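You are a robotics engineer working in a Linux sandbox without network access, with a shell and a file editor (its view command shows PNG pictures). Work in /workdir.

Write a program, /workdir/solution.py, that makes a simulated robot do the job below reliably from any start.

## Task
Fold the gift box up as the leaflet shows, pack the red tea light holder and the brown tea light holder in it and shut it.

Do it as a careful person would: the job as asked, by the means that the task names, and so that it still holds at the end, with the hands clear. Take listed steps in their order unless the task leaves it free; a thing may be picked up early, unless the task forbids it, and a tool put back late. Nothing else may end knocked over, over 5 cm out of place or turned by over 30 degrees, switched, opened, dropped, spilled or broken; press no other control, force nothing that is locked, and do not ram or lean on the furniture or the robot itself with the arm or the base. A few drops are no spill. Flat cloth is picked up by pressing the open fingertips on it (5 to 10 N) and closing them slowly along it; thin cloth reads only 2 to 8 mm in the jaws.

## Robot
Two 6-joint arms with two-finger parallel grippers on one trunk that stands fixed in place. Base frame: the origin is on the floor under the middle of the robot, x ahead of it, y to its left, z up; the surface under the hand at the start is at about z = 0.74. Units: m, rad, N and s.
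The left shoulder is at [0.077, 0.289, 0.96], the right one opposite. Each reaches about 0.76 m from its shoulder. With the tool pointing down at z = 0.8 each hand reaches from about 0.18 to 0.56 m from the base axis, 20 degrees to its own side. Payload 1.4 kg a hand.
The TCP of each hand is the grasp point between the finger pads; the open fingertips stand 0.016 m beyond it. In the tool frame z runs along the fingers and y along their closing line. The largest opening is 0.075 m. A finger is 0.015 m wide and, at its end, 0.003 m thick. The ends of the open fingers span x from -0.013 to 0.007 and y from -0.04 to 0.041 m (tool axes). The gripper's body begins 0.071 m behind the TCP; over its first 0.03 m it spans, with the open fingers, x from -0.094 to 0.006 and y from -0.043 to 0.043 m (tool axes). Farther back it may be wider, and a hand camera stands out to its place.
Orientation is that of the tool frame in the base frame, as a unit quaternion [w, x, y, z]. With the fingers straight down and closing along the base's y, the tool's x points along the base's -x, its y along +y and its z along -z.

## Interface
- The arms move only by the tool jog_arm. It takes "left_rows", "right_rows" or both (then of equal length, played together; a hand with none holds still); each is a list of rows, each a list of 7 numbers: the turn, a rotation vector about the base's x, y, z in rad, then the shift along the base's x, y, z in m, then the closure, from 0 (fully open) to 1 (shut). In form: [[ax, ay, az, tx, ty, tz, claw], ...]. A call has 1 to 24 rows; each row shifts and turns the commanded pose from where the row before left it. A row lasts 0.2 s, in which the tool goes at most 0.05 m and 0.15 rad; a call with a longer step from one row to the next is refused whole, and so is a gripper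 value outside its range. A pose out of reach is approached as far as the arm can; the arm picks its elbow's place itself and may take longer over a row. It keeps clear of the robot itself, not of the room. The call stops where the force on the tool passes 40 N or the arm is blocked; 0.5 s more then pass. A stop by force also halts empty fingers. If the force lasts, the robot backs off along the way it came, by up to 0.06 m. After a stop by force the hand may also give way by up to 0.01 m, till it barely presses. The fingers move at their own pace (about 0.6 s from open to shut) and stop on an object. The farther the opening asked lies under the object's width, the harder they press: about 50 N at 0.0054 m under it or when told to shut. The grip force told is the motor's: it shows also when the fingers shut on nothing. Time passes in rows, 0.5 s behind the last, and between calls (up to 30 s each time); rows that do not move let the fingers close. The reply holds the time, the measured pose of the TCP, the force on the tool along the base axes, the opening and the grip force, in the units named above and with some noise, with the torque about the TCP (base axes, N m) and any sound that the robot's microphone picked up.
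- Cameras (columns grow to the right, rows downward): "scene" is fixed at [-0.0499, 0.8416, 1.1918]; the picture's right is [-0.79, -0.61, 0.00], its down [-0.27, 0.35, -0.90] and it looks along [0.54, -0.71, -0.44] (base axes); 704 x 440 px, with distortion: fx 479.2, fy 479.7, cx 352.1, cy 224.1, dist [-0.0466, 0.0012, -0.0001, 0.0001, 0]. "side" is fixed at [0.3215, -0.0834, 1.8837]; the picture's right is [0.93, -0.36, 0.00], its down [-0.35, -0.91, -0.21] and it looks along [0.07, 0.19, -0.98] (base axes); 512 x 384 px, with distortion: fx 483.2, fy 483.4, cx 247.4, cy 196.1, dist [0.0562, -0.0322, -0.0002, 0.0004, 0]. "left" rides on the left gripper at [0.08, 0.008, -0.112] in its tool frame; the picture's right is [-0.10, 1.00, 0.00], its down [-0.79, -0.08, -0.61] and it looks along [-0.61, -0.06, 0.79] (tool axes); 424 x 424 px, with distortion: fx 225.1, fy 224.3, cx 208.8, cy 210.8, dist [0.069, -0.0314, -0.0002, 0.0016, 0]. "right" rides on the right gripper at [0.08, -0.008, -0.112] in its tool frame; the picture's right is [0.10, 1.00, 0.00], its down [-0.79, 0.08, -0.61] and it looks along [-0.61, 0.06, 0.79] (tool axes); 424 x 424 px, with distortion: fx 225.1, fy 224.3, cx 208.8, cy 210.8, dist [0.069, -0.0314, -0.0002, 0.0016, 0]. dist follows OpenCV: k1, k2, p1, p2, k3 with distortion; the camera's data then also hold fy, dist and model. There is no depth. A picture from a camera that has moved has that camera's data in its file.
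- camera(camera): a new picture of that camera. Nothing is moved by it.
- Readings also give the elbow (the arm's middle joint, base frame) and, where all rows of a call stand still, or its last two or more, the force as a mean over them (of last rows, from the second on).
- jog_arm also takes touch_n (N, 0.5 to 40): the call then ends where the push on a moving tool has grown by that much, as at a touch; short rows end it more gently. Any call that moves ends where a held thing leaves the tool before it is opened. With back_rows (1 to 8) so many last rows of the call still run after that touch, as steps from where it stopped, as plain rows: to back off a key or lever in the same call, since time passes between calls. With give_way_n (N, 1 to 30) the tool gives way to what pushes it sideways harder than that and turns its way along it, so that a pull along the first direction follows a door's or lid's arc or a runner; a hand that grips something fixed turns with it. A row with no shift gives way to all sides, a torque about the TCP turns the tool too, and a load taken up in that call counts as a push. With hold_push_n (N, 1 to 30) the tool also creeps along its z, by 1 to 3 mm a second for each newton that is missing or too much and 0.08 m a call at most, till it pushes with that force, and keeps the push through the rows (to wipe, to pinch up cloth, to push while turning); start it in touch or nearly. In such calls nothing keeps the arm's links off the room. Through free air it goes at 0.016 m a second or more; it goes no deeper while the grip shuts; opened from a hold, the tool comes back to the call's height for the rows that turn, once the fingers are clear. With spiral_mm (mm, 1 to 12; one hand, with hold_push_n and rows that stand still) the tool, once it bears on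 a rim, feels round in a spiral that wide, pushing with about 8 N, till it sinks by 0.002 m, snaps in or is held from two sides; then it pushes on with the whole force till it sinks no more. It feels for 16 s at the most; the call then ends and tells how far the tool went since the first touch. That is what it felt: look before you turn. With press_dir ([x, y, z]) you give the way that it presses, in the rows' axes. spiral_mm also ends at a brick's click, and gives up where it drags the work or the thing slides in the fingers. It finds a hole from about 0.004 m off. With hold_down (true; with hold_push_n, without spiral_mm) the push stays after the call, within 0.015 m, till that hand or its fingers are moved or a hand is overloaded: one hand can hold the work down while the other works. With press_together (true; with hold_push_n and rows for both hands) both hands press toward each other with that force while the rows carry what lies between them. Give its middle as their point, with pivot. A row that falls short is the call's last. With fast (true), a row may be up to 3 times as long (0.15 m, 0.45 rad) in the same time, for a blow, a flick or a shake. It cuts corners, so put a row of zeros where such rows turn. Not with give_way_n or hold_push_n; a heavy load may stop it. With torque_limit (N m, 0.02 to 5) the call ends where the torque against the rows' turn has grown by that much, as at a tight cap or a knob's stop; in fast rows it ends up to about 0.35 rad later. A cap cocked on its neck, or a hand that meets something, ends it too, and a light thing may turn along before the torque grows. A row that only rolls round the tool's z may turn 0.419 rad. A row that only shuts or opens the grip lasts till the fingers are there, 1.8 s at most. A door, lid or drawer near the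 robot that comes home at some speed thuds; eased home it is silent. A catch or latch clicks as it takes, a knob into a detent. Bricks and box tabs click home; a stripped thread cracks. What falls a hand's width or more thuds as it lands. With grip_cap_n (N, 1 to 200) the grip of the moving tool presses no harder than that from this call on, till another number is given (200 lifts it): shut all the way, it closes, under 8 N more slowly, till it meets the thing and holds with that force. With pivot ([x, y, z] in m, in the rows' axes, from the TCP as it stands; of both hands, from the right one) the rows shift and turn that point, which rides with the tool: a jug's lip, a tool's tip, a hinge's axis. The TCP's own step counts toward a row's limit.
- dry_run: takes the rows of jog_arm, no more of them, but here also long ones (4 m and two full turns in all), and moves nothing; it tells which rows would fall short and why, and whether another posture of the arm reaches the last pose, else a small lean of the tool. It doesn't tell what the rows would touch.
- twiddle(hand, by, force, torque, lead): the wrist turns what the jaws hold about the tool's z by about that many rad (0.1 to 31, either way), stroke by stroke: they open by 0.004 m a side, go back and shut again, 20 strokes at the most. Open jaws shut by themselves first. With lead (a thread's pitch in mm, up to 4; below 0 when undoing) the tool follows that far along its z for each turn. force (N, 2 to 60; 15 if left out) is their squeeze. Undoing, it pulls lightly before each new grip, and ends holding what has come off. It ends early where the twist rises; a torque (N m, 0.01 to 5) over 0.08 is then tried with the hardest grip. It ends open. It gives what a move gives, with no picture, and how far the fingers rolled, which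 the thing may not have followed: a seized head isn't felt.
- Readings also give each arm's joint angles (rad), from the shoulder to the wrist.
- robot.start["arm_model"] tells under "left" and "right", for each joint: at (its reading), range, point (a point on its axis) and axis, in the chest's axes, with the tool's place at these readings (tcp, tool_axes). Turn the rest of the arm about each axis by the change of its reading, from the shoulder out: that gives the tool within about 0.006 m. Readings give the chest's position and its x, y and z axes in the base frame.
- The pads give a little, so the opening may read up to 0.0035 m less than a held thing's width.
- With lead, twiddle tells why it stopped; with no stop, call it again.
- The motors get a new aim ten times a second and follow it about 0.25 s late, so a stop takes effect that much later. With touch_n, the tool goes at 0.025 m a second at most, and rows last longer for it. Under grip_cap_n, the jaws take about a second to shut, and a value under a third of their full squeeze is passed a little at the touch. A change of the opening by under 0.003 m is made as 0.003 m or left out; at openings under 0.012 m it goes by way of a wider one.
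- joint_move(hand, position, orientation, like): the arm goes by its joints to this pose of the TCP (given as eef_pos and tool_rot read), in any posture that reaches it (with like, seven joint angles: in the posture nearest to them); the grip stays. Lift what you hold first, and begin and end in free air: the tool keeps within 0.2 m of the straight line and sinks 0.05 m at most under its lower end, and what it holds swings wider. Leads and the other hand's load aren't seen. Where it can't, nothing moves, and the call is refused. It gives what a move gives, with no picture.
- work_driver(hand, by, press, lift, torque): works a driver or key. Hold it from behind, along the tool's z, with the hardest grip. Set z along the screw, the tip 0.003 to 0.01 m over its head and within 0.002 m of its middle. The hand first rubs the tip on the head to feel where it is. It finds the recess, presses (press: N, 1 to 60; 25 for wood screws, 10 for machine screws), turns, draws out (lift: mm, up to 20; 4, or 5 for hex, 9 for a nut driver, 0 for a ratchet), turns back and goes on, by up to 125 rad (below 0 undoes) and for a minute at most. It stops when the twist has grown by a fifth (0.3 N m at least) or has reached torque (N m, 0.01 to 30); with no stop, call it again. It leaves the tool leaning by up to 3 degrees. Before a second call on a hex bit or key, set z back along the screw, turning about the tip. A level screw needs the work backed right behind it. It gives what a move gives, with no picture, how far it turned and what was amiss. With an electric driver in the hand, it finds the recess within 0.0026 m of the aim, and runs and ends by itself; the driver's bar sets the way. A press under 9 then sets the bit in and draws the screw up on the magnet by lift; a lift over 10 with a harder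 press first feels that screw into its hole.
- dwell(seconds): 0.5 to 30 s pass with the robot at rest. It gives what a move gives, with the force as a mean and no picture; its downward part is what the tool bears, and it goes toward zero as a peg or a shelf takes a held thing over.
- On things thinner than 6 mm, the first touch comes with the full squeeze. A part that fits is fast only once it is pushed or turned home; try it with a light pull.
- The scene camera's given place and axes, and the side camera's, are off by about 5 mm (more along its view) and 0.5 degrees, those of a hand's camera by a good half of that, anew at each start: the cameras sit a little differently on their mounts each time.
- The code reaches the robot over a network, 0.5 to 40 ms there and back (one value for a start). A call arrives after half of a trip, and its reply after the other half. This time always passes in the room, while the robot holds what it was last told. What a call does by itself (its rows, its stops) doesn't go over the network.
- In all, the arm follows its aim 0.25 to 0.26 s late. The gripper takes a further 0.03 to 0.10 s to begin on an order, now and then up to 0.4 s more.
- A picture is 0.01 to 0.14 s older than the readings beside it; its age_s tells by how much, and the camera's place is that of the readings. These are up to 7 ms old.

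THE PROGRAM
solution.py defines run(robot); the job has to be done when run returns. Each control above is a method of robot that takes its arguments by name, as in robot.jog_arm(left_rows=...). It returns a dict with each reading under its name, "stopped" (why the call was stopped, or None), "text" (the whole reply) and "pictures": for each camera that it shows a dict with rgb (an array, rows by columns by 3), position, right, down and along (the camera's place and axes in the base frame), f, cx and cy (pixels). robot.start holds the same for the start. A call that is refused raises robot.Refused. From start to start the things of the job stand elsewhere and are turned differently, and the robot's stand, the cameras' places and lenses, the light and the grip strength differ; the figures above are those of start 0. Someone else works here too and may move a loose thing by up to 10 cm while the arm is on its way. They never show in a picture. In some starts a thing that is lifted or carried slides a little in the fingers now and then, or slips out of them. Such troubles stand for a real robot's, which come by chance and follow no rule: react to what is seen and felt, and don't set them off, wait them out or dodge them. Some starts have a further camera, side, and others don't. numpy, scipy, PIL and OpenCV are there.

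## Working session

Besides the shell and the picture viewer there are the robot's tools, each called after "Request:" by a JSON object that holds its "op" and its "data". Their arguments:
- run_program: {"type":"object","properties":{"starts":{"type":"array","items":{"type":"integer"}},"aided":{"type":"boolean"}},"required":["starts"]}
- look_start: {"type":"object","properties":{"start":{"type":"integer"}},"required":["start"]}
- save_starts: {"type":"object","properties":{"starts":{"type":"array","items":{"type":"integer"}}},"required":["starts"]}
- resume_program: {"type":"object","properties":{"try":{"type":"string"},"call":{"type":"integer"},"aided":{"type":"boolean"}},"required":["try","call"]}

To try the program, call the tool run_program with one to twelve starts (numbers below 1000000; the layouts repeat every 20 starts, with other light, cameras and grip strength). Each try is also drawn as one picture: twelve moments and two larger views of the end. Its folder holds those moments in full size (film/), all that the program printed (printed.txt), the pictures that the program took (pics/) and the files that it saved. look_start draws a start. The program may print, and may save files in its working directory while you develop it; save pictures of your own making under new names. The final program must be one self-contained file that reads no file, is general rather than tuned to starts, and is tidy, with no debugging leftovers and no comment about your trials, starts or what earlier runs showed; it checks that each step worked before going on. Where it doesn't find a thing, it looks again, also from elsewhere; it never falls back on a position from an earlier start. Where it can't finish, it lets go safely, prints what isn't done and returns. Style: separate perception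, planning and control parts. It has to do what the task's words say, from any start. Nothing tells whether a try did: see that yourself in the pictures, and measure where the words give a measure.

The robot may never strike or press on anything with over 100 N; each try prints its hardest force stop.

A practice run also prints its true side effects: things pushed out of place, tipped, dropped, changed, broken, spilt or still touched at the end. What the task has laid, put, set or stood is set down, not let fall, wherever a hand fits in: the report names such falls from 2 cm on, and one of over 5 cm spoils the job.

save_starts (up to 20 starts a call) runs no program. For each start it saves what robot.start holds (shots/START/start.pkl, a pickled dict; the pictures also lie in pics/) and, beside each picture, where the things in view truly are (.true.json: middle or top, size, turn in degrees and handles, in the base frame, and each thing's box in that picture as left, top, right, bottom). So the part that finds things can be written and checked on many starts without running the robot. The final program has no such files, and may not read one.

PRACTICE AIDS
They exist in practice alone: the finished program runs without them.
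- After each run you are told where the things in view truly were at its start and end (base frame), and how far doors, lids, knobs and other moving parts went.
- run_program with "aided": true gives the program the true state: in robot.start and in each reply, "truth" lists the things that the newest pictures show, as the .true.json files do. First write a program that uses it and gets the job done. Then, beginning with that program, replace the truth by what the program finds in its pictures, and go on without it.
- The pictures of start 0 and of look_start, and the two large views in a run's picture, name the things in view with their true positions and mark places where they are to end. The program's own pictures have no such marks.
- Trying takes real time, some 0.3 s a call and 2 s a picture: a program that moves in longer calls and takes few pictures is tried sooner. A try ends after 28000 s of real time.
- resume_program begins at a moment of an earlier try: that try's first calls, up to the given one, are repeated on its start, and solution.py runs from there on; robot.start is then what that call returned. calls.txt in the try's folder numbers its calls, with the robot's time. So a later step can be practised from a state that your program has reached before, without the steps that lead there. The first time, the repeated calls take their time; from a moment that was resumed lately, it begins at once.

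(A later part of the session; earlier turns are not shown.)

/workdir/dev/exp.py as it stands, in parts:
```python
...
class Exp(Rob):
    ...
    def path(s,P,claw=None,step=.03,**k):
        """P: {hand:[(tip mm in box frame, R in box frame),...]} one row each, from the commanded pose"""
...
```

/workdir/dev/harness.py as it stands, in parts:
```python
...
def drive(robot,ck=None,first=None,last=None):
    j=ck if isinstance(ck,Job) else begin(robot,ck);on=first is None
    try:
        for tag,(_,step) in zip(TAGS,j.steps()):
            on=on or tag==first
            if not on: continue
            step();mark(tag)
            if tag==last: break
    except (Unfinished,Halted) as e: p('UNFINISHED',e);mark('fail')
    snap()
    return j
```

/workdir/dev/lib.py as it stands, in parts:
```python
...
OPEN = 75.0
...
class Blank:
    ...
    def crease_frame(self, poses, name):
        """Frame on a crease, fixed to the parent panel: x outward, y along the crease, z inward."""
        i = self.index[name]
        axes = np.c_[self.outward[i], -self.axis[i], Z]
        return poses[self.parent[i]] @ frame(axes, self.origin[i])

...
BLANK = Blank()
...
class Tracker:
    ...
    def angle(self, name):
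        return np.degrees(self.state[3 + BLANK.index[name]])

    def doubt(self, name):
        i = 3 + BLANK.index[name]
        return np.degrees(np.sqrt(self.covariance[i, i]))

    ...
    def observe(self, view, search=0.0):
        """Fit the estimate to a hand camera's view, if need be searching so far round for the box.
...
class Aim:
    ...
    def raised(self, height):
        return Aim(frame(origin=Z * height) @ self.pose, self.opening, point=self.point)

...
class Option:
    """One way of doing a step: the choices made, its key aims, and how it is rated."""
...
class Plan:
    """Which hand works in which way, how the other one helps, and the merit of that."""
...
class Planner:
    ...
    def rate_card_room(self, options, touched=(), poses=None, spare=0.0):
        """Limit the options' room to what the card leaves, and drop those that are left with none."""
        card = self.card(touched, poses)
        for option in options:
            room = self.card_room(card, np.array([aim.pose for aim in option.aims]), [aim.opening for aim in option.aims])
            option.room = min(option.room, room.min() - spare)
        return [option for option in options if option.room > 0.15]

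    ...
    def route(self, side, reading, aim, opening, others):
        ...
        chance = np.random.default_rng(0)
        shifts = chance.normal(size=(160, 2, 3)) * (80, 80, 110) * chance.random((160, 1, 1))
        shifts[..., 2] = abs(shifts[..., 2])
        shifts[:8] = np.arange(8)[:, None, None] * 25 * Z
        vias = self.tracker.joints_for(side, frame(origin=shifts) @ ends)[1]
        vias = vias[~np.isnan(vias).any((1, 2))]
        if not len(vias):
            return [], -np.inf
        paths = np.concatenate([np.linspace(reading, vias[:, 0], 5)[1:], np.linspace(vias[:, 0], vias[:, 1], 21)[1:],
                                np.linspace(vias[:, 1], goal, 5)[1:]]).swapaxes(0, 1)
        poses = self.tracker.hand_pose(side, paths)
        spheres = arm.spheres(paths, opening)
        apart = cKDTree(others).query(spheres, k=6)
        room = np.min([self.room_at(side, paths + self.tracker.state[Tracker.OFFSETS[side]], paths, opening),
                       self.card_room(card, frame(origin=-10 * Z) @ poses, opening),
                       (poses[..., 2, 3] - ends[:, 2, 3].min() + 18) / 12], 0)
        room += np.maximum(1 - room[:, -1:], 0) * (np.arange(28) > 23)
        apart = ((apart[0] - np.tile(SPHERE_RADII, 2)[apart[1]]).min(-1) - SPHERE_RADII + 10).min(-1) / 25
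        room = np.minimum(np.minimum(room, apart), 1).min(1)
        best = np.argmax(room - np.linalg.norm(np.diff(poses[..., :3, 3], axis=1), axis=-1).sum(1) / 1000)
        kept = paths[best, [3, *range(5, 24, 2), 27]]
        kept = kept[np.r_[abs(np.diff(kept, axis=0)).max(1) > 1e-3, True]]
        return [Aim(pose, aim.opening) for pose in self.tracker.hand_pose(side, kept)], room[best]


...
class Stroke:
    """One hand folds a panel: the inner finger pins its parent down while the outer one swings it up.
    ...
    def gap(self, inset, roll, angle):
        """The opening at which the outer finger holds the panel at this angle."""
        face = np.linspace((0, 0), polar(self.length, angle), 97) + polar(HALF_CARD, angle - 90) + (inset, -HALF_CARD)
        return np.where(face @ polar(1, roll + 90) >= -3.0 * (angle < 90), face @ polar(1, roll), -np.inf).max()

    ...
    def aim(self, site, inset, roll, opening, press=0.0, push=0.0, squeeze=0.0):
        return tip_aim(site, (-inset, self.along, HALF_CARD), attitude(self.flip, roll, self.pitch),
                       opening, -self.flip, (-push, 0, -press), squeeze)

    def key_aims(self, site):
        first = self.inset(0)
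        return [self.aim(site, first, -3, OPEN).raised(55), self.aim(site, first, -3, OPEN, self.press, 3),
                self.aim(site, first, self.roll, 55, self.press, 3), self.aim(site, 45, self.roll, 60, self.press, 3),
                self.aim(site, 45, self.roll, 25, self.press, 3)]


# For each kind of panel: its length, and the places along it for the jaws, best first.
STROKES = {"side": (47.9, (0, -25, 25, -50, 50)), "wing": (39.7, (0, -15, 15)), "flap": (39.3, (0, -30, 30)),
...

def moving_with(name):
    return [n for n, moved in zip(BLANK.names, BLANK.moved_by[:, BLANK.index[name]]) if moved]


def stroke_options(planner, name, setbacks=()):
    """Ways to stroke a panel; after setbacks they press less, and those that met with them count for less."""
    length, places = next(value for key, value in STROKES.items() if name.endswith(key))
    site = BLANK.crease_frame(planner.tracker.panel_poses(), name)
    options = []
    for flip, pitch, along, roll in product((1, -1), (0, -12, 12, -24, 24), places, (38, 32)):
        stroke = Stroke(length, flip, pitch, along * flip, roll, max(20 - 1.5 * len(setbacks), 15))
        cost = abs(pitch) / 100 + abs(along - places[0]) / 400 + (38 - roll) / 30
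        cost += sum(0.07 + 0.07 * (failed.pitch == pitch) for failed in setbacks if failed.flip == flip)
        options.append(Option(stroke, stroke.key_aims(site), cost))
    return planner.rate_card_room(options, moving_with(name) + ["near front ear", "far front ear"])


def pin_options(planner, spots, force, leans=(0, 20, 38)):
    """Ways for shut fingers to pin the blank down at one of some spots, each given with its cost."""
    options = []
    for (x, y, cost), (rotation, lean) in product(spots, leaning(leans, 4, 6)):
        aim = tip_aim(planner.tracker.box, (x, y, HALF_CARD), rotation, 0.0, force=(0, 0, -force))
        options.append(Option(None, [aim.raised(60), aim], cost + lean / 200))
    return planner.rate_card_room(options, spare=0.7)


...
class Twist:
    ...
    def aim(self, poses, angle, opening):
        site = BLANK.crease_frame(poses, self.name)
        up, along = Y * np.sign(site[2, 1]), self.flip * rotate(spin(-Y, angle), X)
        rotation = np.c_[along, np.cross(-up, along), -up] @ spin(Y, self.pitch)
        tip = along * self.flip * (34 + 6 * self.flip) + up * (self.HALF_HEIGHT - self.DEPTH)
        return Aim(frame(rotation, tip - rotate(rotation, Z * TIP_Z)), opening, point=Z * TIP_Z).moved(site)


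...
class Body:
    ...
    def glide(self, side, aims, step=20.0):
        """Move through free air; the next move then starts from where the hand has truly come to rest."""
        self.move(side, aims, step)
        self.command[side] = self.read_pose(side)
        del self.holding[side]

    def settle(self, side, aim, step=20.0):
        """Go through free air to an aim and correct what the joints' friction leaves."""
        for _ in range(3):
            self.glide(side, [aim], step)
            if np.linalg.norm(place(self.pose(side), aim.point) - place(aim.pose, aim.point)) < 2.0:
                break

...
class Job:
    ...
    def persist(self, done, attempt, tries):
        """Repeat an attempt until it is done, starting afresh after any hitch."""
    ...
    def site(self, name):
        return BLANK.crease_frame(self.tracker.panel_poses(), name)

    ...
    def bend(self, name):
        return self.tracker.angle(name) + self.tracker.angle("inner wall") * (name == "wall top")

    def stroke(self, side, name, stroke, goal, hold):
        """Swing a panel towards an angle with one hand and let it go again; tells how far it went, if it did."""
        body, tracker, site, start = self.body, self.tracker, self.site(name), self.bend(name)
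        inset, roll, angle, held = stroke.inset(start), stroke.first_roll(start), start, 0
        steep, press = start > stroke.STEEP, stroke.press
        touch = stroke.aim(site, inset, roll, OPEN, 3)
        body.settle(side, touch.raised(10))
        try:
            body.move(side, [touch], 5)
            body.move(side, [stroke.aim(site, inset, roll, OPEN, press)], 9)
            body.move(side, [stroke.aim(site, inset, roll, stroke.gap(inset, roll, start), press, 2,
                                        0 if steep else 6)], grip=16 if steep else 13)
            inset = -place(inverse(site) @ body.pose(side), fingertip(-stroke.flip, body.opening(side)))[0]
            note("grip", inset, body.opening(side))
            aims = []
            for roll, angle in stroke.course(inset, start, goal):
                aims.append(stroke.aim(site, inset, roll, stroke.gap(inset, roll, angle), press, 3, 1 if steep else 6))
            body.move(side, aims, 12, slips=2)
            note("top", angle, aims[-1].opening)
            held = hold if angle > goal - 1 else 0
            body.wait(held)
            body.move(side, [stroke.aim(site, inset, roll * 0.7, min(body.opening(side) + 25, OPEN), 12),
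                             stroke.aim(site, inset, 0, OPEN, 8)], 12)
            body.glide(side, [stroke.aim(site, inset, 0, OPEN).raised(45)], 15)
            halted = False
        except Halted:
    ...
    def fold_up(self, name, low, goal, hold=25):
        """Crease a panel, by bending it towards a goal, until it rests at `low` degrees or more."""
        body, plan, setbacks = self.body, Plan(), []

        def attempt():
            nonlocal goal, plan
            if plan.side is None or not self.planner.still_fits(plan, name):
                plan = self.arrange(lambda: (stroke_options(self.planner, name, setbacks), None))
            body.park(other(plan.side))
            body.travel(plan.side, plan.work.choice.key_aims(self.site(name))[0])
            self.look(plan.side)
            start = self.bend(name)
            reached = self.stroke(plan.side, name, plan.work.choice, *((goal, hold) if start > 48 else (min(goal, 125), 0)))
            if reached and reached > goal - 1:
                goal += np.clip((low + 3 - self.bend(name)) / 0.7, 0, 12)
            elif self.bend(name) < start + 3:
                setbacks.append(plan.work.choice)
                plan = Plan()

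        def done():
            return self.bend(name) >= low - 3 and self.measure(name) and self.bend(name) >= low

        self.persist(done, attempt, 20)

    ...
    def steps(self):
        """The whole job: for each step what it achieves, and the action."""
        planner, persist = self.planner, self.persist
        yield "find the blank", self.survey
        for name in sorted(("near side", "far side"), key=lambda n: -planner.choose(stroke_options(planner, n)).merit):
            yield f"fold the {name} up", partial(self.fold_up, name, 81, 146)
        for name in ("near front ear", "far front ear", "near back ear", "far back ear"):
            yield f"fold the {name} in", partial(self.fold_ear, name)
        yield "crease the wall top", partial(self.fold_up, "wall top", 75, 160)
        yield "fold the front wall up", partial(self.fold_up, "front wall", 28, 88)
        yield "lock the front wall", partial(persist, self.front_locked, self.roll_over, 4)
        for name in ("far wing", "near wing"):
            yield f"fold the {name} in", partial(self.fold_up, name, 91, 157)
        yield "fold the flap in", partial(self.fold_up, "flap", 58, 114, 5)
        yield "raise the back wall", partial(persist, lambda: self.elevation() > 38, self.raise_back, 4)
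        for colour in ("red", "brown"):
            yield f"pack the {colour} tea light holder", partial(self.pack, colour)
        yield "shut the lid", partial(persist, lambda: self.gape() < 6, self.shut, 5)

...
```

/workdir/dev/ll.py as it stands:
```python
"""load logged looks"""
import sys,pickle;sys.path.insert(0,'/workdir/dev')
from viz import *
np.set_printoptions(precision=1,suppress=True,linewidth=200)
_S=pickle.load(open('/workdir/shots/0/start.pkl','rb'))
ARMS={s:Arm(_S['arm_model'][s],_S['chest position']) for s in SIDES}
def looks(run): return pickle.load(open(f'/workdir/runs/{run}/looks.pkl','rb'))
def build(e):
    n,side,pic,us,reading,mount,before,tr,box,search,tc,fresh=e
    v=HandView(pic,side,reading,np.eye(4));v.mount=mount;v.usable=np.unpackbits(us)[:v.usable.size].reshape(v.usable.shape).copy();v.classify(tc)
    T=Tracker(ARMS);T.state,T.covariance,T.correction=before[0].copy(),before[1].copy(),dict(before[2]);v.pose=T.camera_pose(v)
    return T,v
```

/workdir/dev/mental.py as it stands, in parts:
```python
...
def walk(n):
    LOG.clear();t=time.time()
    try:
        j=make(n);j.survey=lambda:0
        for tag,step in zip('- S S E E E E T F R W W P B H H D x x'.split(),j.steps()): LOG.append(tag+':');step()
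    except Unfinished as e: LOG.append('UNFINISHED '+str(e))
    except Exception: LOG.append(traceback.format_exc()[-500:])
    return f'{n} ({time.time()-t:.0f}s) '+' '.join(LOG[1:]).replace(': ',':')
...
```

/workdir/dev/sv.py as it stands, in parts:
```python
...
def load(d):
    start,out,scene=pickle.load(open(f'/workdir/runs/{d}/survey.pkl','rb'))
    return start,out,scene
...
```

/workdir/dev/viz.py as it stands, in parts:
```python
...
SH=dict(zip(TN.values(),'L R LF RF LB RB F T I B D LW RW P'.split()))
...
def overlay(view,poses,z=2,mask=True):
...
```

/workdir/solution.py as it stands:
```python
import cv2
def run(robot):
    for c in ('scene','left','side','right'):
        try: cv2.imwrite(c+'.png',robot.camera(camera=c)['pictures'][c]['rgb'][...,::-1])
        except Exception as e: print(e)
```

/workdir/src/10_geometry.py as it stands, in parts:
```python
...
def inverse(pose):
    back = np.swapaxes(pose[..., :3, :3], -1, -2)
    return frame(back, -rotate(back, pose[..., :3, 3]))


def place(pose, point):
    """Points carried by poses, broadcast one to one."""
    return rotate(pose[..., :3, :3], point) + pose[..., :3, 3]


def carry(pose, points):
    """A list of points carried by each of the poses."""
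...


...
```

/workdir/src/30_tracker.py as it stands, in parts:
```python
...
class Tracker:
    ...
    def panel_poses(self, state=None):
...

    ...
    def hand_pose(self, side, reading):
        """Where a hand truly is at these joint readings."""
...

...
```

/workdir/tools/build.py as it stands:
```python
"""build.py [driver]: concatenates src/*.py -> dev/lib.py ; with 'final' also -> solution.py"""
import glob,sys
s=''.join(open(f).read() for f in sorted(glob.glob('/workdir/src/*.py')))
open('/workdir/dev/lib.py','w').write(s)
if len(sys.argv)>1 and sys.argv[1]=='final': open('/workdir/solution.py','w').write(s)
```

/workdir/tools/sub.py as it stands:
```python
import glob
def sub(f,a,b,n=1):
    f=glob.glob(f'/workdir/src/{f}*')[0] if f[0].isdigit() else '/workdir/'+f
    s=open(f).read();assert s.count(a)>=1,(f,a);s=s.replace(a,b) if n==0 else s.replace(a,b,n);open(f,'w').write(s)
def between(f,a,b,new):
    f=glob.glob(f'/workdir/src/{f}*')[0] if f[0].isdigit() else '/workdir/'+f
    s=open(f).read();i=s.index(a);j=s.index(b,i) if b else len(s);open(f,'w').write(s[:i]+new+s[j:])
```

Request:
{"op": "resume_program", "data": {"try": "065_start36", "call": 364}}

```text
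start 36: the program ran to its end; ended at 783 s after 4 calls; force stops 0; side effects: gift left front ear is still touched; picture: runs/066_start36/film.png
truly, at the start (base frame, m): gift box middle [0.411, -0.018, 0.741], turned 19.0 degrees; tea light holder middle [0.388, -0.309, 0.749], turned 144.0 degrees; gift box inside top [0.41, -0.017, 0.743], turned 19.0 degrees; tea light holder middle [0.286, -0.263, 0.749], turned 14.0 degrees; pyramid post middle [0.39, 0.442, 0.8], turned -90.0 degrees; maple band middle [0.325, -0.393, 0.746], turned -90.0 degrees; turned tree middle [0.295, 0.477, 0.765], turned -90.0 degrees; mill head middle [0.435, -0.393, 0.759], turned -90.0 degrees; pyramid post middle [0.39, 0.502, 0.8], turned -90.0 degrees; mill collar middle [0.355, -0.488, 0.748], turned -90.0 degrees; gift box lid flap middle [0.314, 0.268, 0.741], turned to 0.0 degrees (shut 90.0, open 0.0); turned tree middle [0.295, 0.537, 0.765], turned -90.0 degrees; mill knob middle [0.455, -0.488, 0.75], turned -90.0 degrees; pyramid post middle [0.39, 0.562, 0.8], turned -90.0 degrees; gift box lid middle [0.345, 0.177, 0.741], turned to 0.0 degrees (shut 90.0, open 0.0); gift box right lid wing middle [0.439, 0.212, 0.741], turned to 0.0 degrees (shut 90.0, open 0.0)
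truly, at the end (base frame, m): gift box middle [0.352, 0.097, 0.741], turned 30.0 degrees; tea light holder middle [0.388, -0.309, 0.749], turned 144.0 degrees; gift box inside top [0.351, 0.098, 0.743], turned 30.0 degrees; tea light holder middle [0.286, -0.263, 0.749], turned 14.0 degrees; gift box wall top middle [0.419, -0.018, 0.742], turned to 11.2 degrees (shut 90.0, open 0.0); gift box inner wall middle [0.433, -0.041, 0.747], turned to -0.1 degrees (shut 90.0, open 0.0); gift box front wall middle [0.406, 0.006, 0.741], turned to 0.0 degrees (shut 90.0, open 0.0); gift box right front ear middle [0.446, 0.056, 0.769], turned to 81.6 degrees (shut 90.0, open 0.0); gift box left front ear middle [0.34, 0.004, 0.764], turned to 98.5 degrees (shut 90.0, open 0.0); gift box right side middle [0.429, 0.142, 0.766], turned to 83.4 degrees (shut 90.0, open 0.0); gift box left side middle [0.278, 0.054, 0.766], turned to 92.0 degrees (shut 90.0, open 0.0); gift box leaflet middle [0.633, 0.035, 0.887], turned -90.0 degrees; gift box right back ear middle [0.365, 0.199, 0.768], turned to 83.0 degrees (shut 90.0, open 0.0); gift box left back ear middle [0.26, 0.138, 0.765], turned to 83.0 degrees (shut 90.0, open 0.0); mill collar middle [0.355, -0.488, 0.748], turned -90.0 degrees; gift box back wall middle [0.299, 0.188, 0.742], turned to 0.0 degrees (shut 90.0, open 0.0)
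truly, parts that move: gift box lid flap turns from 90 (shut) to 0 (open) degrees: 0 at the start, 0 to 0 on the way, 0 at the end; gift box lid turns from 90 (shut) to 0 (open) degrees: 0 at the start, -0.2 to 0.8 on the way, 0.2 at the end; gift box right lid wing turns from 90 (shut) to 0 (open) degrees: 0 at the start, 0 to 0.1 on the way, 0 at the end; gift box left side turns from 90 (shut) to 0 (open) degrees: 0 at the start, 0 to 138.7 on the way, 92 at the end; gift box left front ear turns from 90 (shut) to 0 (open) degrees: -0 at the start, -9.5 to 140.2 on the way, 98.5 at the end; gift box left lid wing turns from 90 (shut) to 0 (open) degrees: 0 at the start, 0 to 0.2 on the way, 0.2 at the end; gift box left back ear turns from 90 (shut) to 0 (open) degrees: 0 at the start, -9.4 to 140.3 on the way, 83 at the end; gift box back wall turns from 90 (shut) to 0 (open) degrees: -0 at the start, -0.7 to 0.5 on the way, 0 at the end
```

```bash
cd /workdir/runs/066_start36; ls; python3 - <<'E'
import cv2,numpy as np,os
a=cv2.imread('scene.png');b=cv2.imread('right.png');c=cv2.imread('left.png')
a=cv2.resize(a[60:380,150:560],None,fx=1.5,fy=1.5,interpolation=cv2.INTER_CUBIC)
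H=480
f=lambda i:cv2.resize(i,(int(i.shape[1]*H/i.shape[0]),H))
cv2.imwrite('/workdir/view/a.png',np.clip(np.hstack([f(a),f(c)]).astype(int)*1.5,0,255).astype(np.uint8))
E
grep -n "def hand_spheres" -B16 -A12 /workdir/src/10_geometry.py
```

```text
calls.txt
film
film.png
left.png
pics
printed.txt
right.png
scene.png
side.png
solution.py
109-                (-46, 0, -170, 39, 0), (88, 0, -128, 22, 0), (23, 0, -130, 18, 0), (-99, 0, -114, 13, 0)]
110-WRIST_SPHERES = [(-71, 0, -7, 48), (-17, 0, -51, 50), (0, 0, -91, 57)]
111-FOREARM_SPHERES = [(14, 0, -64, 34), (-6, 0, -129, 43), (0, 0, -180, 45), (10, 0, -230, 45), (60, 0, -245, 45)]
112-UPPER_ARM_SPHERES = [(0, 0, -60, 46), (0, 0, -125, 44)]
113-_HAND = np.array(HAND_SPHERES + [(x, -y, z, r, f) for x, y, z, r, f in HAND_SPHERES if y], float)
114-SPHERE_RADII = np.r_[_HAND[:, 3], [s[3] for s in WRIST_SPHERES + FOREARM_SPHERES + UPPER_ARM_SPHERES]]
115-BULKY = (SPHERE_RADII > 12) | (SPHERE_RADII == 5)
116-
117-
118-def fingertip(finger, opening):
119-    """The inner tip corner of finger +1 or -1 (0: between the two) in the tool frame."""
120-    finger, opening = np.broadcast_arrays(finger, opening)
121-    return np.stack([np.full(opening.shape, TIP_X - 2), finger * opening / 2,
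122-                     np.full(opening.shape, TIP_Z)], -1)
123-
124-
125:def hand_spheres(opening):
126-    spread = np.asarray(opening, float)[..., None, None] / 2
127-    return _HAND[:, :3] + spread * (np.sign(_HAND[:, 1]) * _HAND[:, 4])[:, None] * Y
128-
129-
130-class Arm:
131-    """Kinematics and springiness of one arm; all methods take arrays of poses or joints."""
132-
133-    JOINTS = [0, 1, 3, 4, 5, 6]
134-    STIFFNESS = np.array([80e3, 80e3, 80e3, 10e3, 10e3, 10e3])
135-    FLEX = 0.08     # what the links give unread, as a share of what the motors give
136-
137-    def __init__(self, model, chest):
```

View /workdir/view/a.png

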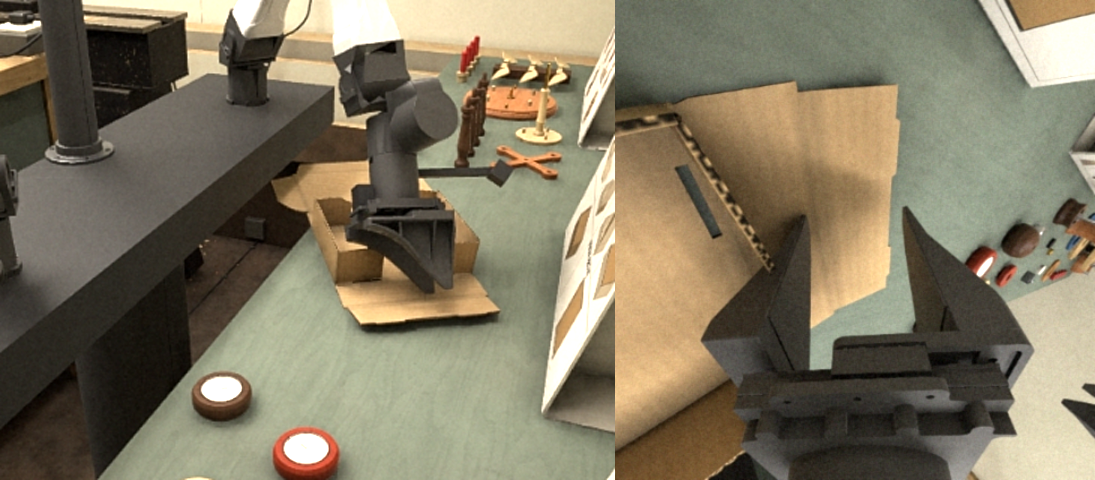

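```bash
cd /workdir; sed -n 98,109p src/10_geometry.py; cat > dev/t1.py <<'E'
import sys;sys.path.insert(0,'/workdir/dev')
from harness import *
j,n,tr=pickle.load(open('/workdir/runs/065_start36/ck281.pkl','rb'));b=j.body;T=j.tracker
poses=T.panel_poses();site=j.site('wall top')
ear=np.isin(BLANK.edge_panel,[BLANK.index[n] for n in ('near front ear','far front ear','near side','far side')])
pts=place(poses[BLANK.edge_panel],BLANK.edge_point)[ear]
def depth(pose,w):
    p=carry(inverse(pose),pts);h=16-p[:,2];y=abs(p[:,1])-w/2
    xb=np.interp(h,(0,36,72),(-5,-40,-90));th=np.interp(h,(0,15,36,60,76),(2.5,6,11,22,33))
    d=np.max([p[:,0]-7,(xb-p[:,0])*.7,-y,(y-th)*.9,-h,h-87],0)
    body=np.max([p[:,0]-20,-108-p[:,0],abs(p[:,1])-60,87-h],0)
    return min(d.min(),body.min())
for pitch in (0,-8,-16,-24,-32):
  for along in (-10,-5,0,5,10,15,20,25):
    s=Stroke(52,1,pitch,along,38,20)
    print(f'{pitch:3} {along:3}',[round(min(depth(s.aim(site,i,r,w).pose,w) for r in np.linspace(0,R,8))) for i,R,w in ((15,32,54),(15,38,54),(25,38,50),(35,38,40),(45,38,20))],end=' | ' if along%10 else '\n' if along in(0,20) else ' | ')
  print()
E
python3 dev/t1.py
```

```text
# The hand in its tool frame.  The fingers' straight edge faces the camera (+x).
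OPEN = 75.0
TIP_Z = 16.0
TIP_X = 5.4
CAMERA = np.array([80.0, 0.0, -112.0])
# Spheres round the hand: x, y, z, radius, whether it rides on a finger; mirrored in y.
HAND_SPHERES = [(0, 1, 11, 5, 1), (-3, 2, 0, 8, 1), (4, 5, -15, 9, 1), (3, 7, -35, 13, 1), (5, 23, -54, 12, 1),
                (-15, 4, -14, 8, 1), (-30, 10, -30, 11, 1), (-52, 10, -42, 11, 1), (-72, 14, -53, 11, 1),
                (-20, 16, -46, 12, 1), (-45, 24, -57, 13, 1), (-90, 20, -61, 14, 1),
                (-3, 46, -92, 12, 0), (-91, 43, -84, 13, 0), (-46, 34, -111, 14, 0), (-42, 0, -158, 37, 0),
                (-46, 0, -170, 39, 0), (88, 0, -128, 22, 0), (23, 0, -130, 18, 0), (-99, 0, -114, 13, 0)]
  0 -10 [-10, -9, -9, -8, -7] |   0  -5 [-10, -9, -8, -8, -5] |   0   0 [-10, -9, -8, -7, -5]
  0   5 [-10, -9, -7, -7, -4] |   0  10 [-9, -8, -7, -6, -4] |   0  15 [-8, -8, -7, -4, -2] |   0  20 [-7, -7, -3, -1, 0]
  0  25 [-5, -5, 0, 1, 1] | 
 -8 -10 [-7, -7, -7, -7, -4] |  -8  -5 [-7, -7, -7, -6, -3] |  -8   0 [-6, -7, -6, -5, -1]
 -8   5 [-6, -7, -3, -1, 0] |  -8  10 [-4, -4, 0, 3, 4] |  -8  15 [0, 0, 4, 7, 8] |  -8  20 [2, 2, 3, 3, 4]
 -8  25 [-3, -3, -2, -1, 0] | 
-16 -10 [-6, -7, -5, -4, -2] | -16  -5 [-6, -6, -3, -1, 0] | -16   0 [-2, -2, 2, 3, 4]
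-16   5 [3, 3, 6, 8, 8] | -16  10 [5, 5, 6, 7, 8] | -16  15 [0, 0, 2, 3, 3] | -16  20 [-4, -4, -3, -2, 0]
-16  25 [-8, -7, -6, -6, -4] | 
-24 -10 [-2, -2, 0, 1, 2] | -24  -5 [3, 3, 5, 6, 6] | -24   0 [7, 7, 9, 10, 11]
-24   5 [2, 2, 4, 6, 6] | -24  10 [-2, -2, 0, 1, 2] | -24  15 [-7, -7, -5, -3, 0] | -24  20 [-8, -8, -7, -6, -4]
-24  25 [-8, -8, -7, -6, -4] | 
-32 -10 [6, 6, 7, 8, 8] | -32  -5 [3, 3, 5, 7, 8] | -32   0 [-1, -1, 1, 3, 4]
-32   5 [-5, -5, -3, -1, 0] | -32  10 [-9, -9, -7, -5, -1] | -32  15 [-9, -9, -7, -6, -4] | -32  20 [-10, -10, -7, -7, -5]
-32  25 [-11, -10, -7, -7, -7] | 
```

```bash
cd /workdir; PYTHONPATH=tools python3 - <<'E'
from sub import *
between('50','# For each kind of panel','def moving_with','''def _anywhere(*places):
    return [(pitch, along, abs(pitch) / 100 + abs(along) / 400)
            for pitch, along in product((0, -12, 12, -24, 24), places)]


# For each kind of panel: its length, and the hand's pitch and place along the crease, each with a cost.
# At the front the inner finger has to fit between the ears.
BETWEEN_EARS = [(-24, 0, 0.0), (-16, 8, 0.0), (-32, -8, 0.05), (-8, 17, 0.3)]
STROKES = {"side": (47.9, _anywhere(0, -25, 25, -50, 50)), "wing": (39.7, _anywhere(0, -15, 15)),
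           "flap": (39.3, _anywhere(0, -30, 30)), "wall top": (52.0, BETWEEN_EARS), "front wall": (50.5, BETWEEN_EARS)}


''')
between('50','def stroke_options','def pin_options','''def stroke_options(planner, name, setbacks=(), press=20.0):
    """Ways to stroke a panel; those that have met with setbacks count for less."""
    length, places = next(value for key, value in STROKES.items() if name.endswith(key))
    site = BLANK.crease_frame(planner.tracker.panel_poses(), name)
    options = []
    for flip, (pitch, along, cost), roll in product((1, -1), places, (38, 32)):
        stroke = Stroke(length, flip, pitch, along * flip, roll, press)
        cost += (38 - roll) / 30
        cost += sum(0.07 + 0.07 * (failed.pitch == pitch) for failed in setbacks if failed.flip == flip)
        options.append(Option(stroke, stroke.key_aims(site), cost))
    return planner.rate_card_room(options, moving_with(name) + ["near front ear", "far front ear"])


''')
sub('50','return [self.aim(site, first, -3, OPEN).raised(55), ','return [self.aim(site, first - 10, -3, OPEN).raised(65), ')
sub('70','''        body.settle(side, touch.raised(10))
        try:
''','''        try:
            body.glide(side, [stroke.aim(site, inset - 10, roll, OPEN).raised(h) for h in (60, 15)])
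            body.settle(side, touch.raised(10))
''')
sub('70','''stroke.gap(inset, roll, angle), press, 3, 1 if steep else 6))''','''stroke.gap(inset, roll, angle), press,
                                       *((3, 1) if steep else (4, 6))))''')
sub('70','body, plan, setbacks = self.body, Plan(), []','body, plan, setbacks, press = self.body, Plan(), [], 20')
sub('70','nonlocal goal, plan\n','nonlocal goal, plan, press\n')
sub('70','stroke_options(self.planner, name, setbacks), None','stroke_options(self.planner, name, setbacks, press), None')
sub('70','''            elif self.bend(name) < start + 3:
                setbacks.append(plan.work.choice)
                plan = Plan()
''','''            elif self.bend(name) < start + (0.5 if reached else 5):
                setbacks.append(plan.work.choice)
                plan, press = Plan(), 20 if reached else max(press - 2, 16)
''')
sub('70','"wall top", 75, 160)','"wall top", 80, 160)')
sub('70','self.persist(done, attempt, 20)','self.persist(done, attempt, 28)')
between('50','        paths = np.concatenate([np.linspace(reading','        poses = self.tracker.hand_pose(side, paths)','''        paths = np.concatenate([np.linspace(reading, vias[:, 0], 5), np.linspace(vias[:, 0], vias[:, 1], 21)[1:],
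                                np.linspace(vias[:, 1], goal, 5)[1:]]).swapaxes(0, 1)
''')
sub('50','''        room += np.maximum(1 - room[:, -1:], 0) * (np.arange(28) > 23)
''','''        room += np.maximum(0.5 - room[:, :1], 0) * np.clip(1.6 - np.arange(29) / 5, 0, 1)
        room += np.maximum(1 - room[:, -1:], 0) * (np.arange(29) > 24)
''')
sub('50','room = np.minimum(np.minimum(room, apart), 1).min(1)','room = np.minimum(np.minimum(room, apart), 1)[:, 1:].min(1)')
sub('50','kept = paths[best, [3, *range(5, 24, 2), 27]]','kept = paths[best, [*range(4, 25, 2), 28]]')
sub('dev/mental.py','for tag,step in zip(','for tag,(_,step) in zip(')
E
python3 tools/build.py; export OMP_NUM_THREADS=1 OPENBLAS_NUM_THREADS=1; nproc; sed -n 1,200p dev/mental.py | cut -c1-220 | tail -62
```

```text
1
    def read_pose(s,side): return Body.read_pose(s,side) if s.q is None else s.arms[side].pose(s.q[side])
    def reading(s,side): return s.q[side]
    def opening(s,side): return max(s.w[side],2.5)
    def wait(s,t): pass
    def view(s,side): return None
    def move_together(s,paths,step=8,grip=None):
        who=[f.name for f in traceback.extract_stack() if f.name not in('move','glide','settle','move_together','servo')][-1]
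        for side,aims in paths.items():
            tr,cm=s.planner.joints(side,aims);arm=s.arms[side];w=np.array([a.opening for a in aims])
            if np.isnan(cm).any(): LOG.append(f'!reach:{who}');raise Halted('reach')
            o=other(side);oc=s.arms[o].solve(s.command[o])
            for tag,v in (('lim',arm.margin(cm).min()*100),('guard',body_clearance(arm.spheres(cm,w)).min()),('room',(s.planner.room.clearance(arm.spheres(tr,w))-SPHERE_RADII).min()),
                          ('arms',arm_clearance(arm.spheres(cm,w),s.arms[o].spheres(oc,s.w[o])).min())):
                if v<0 and (tag,who) not in s.bad: s.bad.add((tag,who));LOG.append(f'!{tag}{v:.0f}:{who}')
            s.q[side]=tr[-1];s.command[side]=arm.pose(cm[-1]);s.wanted_opening[side]=w[-1];s.w[side]=56 if w[-1]==40 else w[-1]
        s.clicks+=who=='roll_over'
class FJ(Job):
    def look(s,side):
        s.tracker.covariance=np.eye(36)*1e-6
    def find_box(s): pass
    def find_holder(s,c): pass
    def spot_holder(s,*a): return True
    def stroke(s,side,name,stroke,goal,hold):
        a=Job.stroke(s,side,name,stroke,goal,hold)
        if s.bend(name)<40 and name!='front wall': s.tracker.expect_angle(name,s.tracker.angle(name)+12,1)
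        if name=='front wall': s.tracker.expect_angle(name,s.tracker.angle(name)+8,1)
        if name=='wall top':
            b=s.bend(name);s.tracker.expect_angle(name,b*1.1,1);s.tracker.expect_angle('inner wall',0,1)
        s.look(side);return a
def note(*w):
    if w[0]=='plan': LOG.append(f'{w[1][0]}{w[2]:.1f}')
    if w[0]=='slide': LOG.append(f'[{w[1][0]}>{w[3][0]:.0f},{w[3][1]:.0f},{w[4]:.0f}]')
    if w[0]=='carry': LOG.append(f'<{w[1][0]}{w[2]:.1f} p{w[3].pitch} {"box" if w[4].foot[2]>741 else w[4].foot[:2]}>')
    if w[0]=='HITCH': LOG.append(f'HITCH({w[1]})')
lib.note=note;lib.both=lambda *a:0;lib.Body=FB
EXTRA=json.load(open('/workdir/dev/extra.json'))
def make(n):
    class R: start=pickle.load(open(f'/workdir/shots/{n}/start.pkl','rb'))
    j=FJ(R);box,hs,d,leaf=layout(n);e=EXTRA.get(str(n),{})
    d=np.array(e['d']) if 'd' in e else d;hs=hs+[np.r_[h,0] for h in e.get('h',[])]
    j.tracker.expect_box(frame(spin(Z,box['yaw']),np.array(box['centre'])*1000),1,1);r=j.room;r.front=132+d[0]
    ly=leaf[0][1] if leaf else box['centre'][1]*1000+60
    foot=np.where((abs(r.y-ly)<215)|(r.y<-190+d[1]),468+d[0],610+d[0]);h=r._bank(foot)
    for x,y,rad,hh in [(335,-193,28,65),(225,-193,33,35),(255,-288,28,50),(355,-288,12,30),(405,-408,35,150)]+[(290,642+60*k,20,130) for k in range(4)]+[(195,677+60*k,18,60) for k in range(4)]+[(400,700,65,50)]:
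        h=np.maximum(h,r._round(np.array([x,y])+d,rad)*hh)
    r.heights=h;j.holders={c:Holder(c,np.r_[p[:2],TABLE],1) for c,p in zip(('red','brown'),hs)};r.furnish(list(j.holders.values()));j.look(0)
    return j
def walk(n):
    LOG.clear();t=time.time()
    try:
        j=make(n);j.survey=lambda:0
        for tag,(_,step) in zip('- S S E E E E T F R W W P B H H D x x'.split(),j.steps()): LOG.append(tag+':');step()
    except Unfinished as e: LOG.append('UNFINISHED '+str(e))
    except Exception: LOG.append(traceback.format_exc()[-500:])
    return f'{n} ({time.time()-t:.0f}s) '+' '.join(LOG[1:]).replace(': ',':')
if __name__=='__main__':
    if sys.argv[1]=='list':
        for n in range(20):
            b,h,d,l=layout(n);print(n,[x[:2] for x in h],d,[x[:2] for x in l])
    else:
        from multiprocessing import Pool
        for o in Pool(2).imap(walk,range(20) if sys.argv[1]=='all' else map(int,sys.argv[1:])): print(o,flush=True)
```

```bash
cd /workdir; export OMP_NUM_THREADS=1 OPENBLAS_NUM_THREADS=1; sed -i 's/def move_together(s,paths,step=8,grip=None):/def move_together(s,paths,step=8,grip=None,slips=0):\n        s.holding.update({k:v[-1] for k,v in paths.items()})/; s/Pool(2)/Pool(1)/' dev/mental.py; cp dev/lib.py /tmp/lib_mental.py; (python3 dev/mental.py all > /tmp/mental.txt 2>&1 &)
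cat > dev/ev.py <<'E'
"""single-step tracker evaluation on logged looks: ev.py run.. [-v]"""
import sys;sys.path.insert(0,'/workdir/dev')
from ll import *
def one(a):
    run,k=a;e=L[run][k];T,v=build(e);n,side,tr,box,search,fresh=e[0],e[1],e[7],e[8],e[9],e[11]
    d0={m:T.doubt(m) for m in BLANK.names};a0={m:T.angle(m) for m in BLANK.names};t=time.time()
    ok=T.observe(v,search)
    bad=[f'{SH[m]}{a0[m]:.0f}~{d0[m]:.0f}>{T.angle(m):.0f}~{T.doubt(m):.1f}({tr[m]:.0f})' for m in BLANK.names[1:] if m in fresh and abs(T.angle(m)-tr[m])>max(3,2.5*T.doubt(m)) and m not in('inner wall','wall top')]
    if {'inner wall','wall top'}<=fresh:
        b=T.angle('inner wall')+T.angle('wall top');tb=tr['inner wall']+tr['wall top']
        if abs(b-tb)>max(3,2.5*T.doubt('wall top')): bad.append(f"TI{a0['inner wall']+a0['wall top']:.0f}~{d0['wall top']:.0f}>{b:.0f}~{T.doubt('wall top'):.1f}({tb:.0f})")
    errs=[(SH[m],T.angle(m)-tr[m],T.doubt(m)) for m in BLANK.names[1:] if m in fresh and d0[m]>4]
    return run,n,side,ok,T.quality,bad,errs,time.time()-t,k
import time
runs=[a for a in sys.argv[1:] if a[0]!='-'];L={r:looks(r) for r in runs}
if __name__=='__main__':
    from multiprocessing import Pool
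    R=Pool(2).map(one,[(r,k) for r in runs for k in range(len(L[r]))],4)
    for run,n,side,ok,q,bad,errs,t,k in R:
        if (bad or not ok) and '-q' not in sys.argv: print(run[-2:],f'#{k}',n,side[0],f'q{q:.2f}',*bad)
    E=np.array([x[1:] for r in R for x in r[6]])
    print(len(R),'looks, failed',sum(not r[3] for r in R),'bad',sum(bool(r[5]) for r in R),'vague err pct50/90/99',np.percentile(abs(E[:,0]),(50,90,99)),'time %.2f'%np.mean([r[7] for r in R]),'q10',np.percentile([r[4] for r in R],10).round(2))
E
python3 dev/ev.py 065_start21 065_start22 065_start36 062_start31 2>&1 | tail -70
```

```text
21 #65 381 r q0.92 LF83~0>83~0.5(79)
21 #67 394 r q0.91 LF79~0>79~0.5(83)
21 #81 486 r q0.93 TI100~10>89~1.6(93)
21 #86 513 r q0.85 F11~10>6~1.8(13)
21 #88 525 r q0.74 F23~10>19~1.5(24)
21 #90 539 r q0.75 TI94~2>93~1.3(89)
21 #94 575 r q0.89 LF83~4>86~1.1(90) R83~4>84~1.3(89) RF84~4>82~1.3(90)
21 #107 652 l q0.86 LW21~10>19~1.2(23)
21 #121 739 l q0.83 P61~10>59~1.1(63)
21 #134 868 r q0.86 LB85~0>85~0.5(90) RB85~0>85~0.5(90)
21 #135 883 r q0.80 B91~2>93~1.2(90) P80~15>68~1.5(92)
22 #26 151 l q0.89 R106~10>81~0.8(84)
22 #37 212 l q0.85 L45~10>46~0.9(49)
22 #39 225 l q0.83 L91~10>90~0.7(83) LF0~7>-3~1.1(0)
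22 #96 583 l q0.50 TI78~2>78~1.6(27)
36 #30 152 l q0.76 R91~10>89~1.1(80)
31 #6 492 r q0.93 LF84~4>85~1.3(90) R84~4>86~1.2(91) RF84~4>84~1.3(90)
31 #17 557 l q0.93 LW21~10>19~1.1(22)
31 #28 623 l q0.96 P47~10>46~0.9(50)
31 #30 637 l q0.91 P61~10>61~0.9(65)
31 #42 750 r q0.87 LB85~0>85~0.5(90) RB85~0>85~0.5(90)
31 #43 770 l q0.44 B87~2>87~2.0(53) D90~3>90~3.0(54) P89~2>89~2.0(56) LB90~0>90~0.5(86) RB90~0>90~0.5(86)
31 #47 808 l q0.26 B87~2>87~2.0(59) D90~3>90~3.0(58) P89~2>89~2.0(62)
31 #48 811 r q0.55 D58~0>58~0.4(54)
31 #49 816 l q0.69 B60~0>60~0.4(52)
31 #51 847 l q0.28 B87~2>87~2.0(59) D90~3>90~3.0(58) P89~2>89~2.0(61)
31 #52 850 r q0.58 D58~0>58~0.4(54)
31 #53 855 l q0.67 B59~0>59~0.4(52)
31 #55 886 l q0.42 B87~2>87~2.0(70) D90~3>90~3.0(58) P89~2>89~2.0(62)
31 #56 892 l q0.24 B71~3>71~3.0(53)
443 looks, failed 6 bad 30 vague err pct50/90/99 [1.3 4.  8.8] time 0.21 q10 0.76
```

```bash
cd /workdir; export OMP_NUM_THREADS=1 OPENBLAS_NUM_THREADS=1; tail -12 dev/viz.py; cat > dev/t2.py <<'E'
import sys;sys.path.insert(0,'/workdir/dev')
from ll import *
ims=[]
for a in sys.argv[1:]:
    r,k=a.split(':');e=looks(r)[int(k)];T,v=build(e);T.observe(v,e[9]);ims.append(overlay(v,T.panel_poses())[:620,:])
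while len(ims)%2: ims.append(ims[0]*0)
cv2.imwrite('view/a.png',cv2.resize(np.vstack([np.hstack(ims[i:i+2]) for i in range(0,len(ims),2)]),None,fx=.9,fy=.9,interpolation=cv2.INTER_AREA))
E
python3 dev/t2.py 065_start36:30 065_start22:39 065_start21:88 062_start31:30
```

```text
def overlay(view,poses,z=2,mask=True):
    im=view.rgb.copy()
    if mask: im[view.usable==0]=im[view.usable==0]*.6+(0,0,60)
    im=cv2.resize(im.astype(np.uint8)[...,::-1],None,fx=z,fy=z,interpolation=cv2.INTER_CUBIC).copy()
    e=Edges(view,poses);f,_=e.match(2.)
    for p,k,o in zip(e.pixel,e.kind,f):
        c=[(0,255,0),(255,255,0),(255,0,255),(255,128,0),(0,255,255)][k] if o else (0,0,255)
        cv2.circle(im,tuple(int(x) for x in (p+.5)*z),1,c,-1)
    return im
def tile(ims,cols,path='/workdir/view/a.png'):
    h=max(i.shape[0] for i in ims);w=max(i.shape[1] for i in ims);ims=[cv2.copyMakeBorder(i,0,h-i.shape[0],0,w-i.shape[1],0) for i in ims]
    ims+=[ims[0]*0]*(-len(ims)%cols);cv2.imwrite(path,np.vstack([np.hstack(ims[i:i+cols]) for i in range(0,len(ims),cols)]))
```

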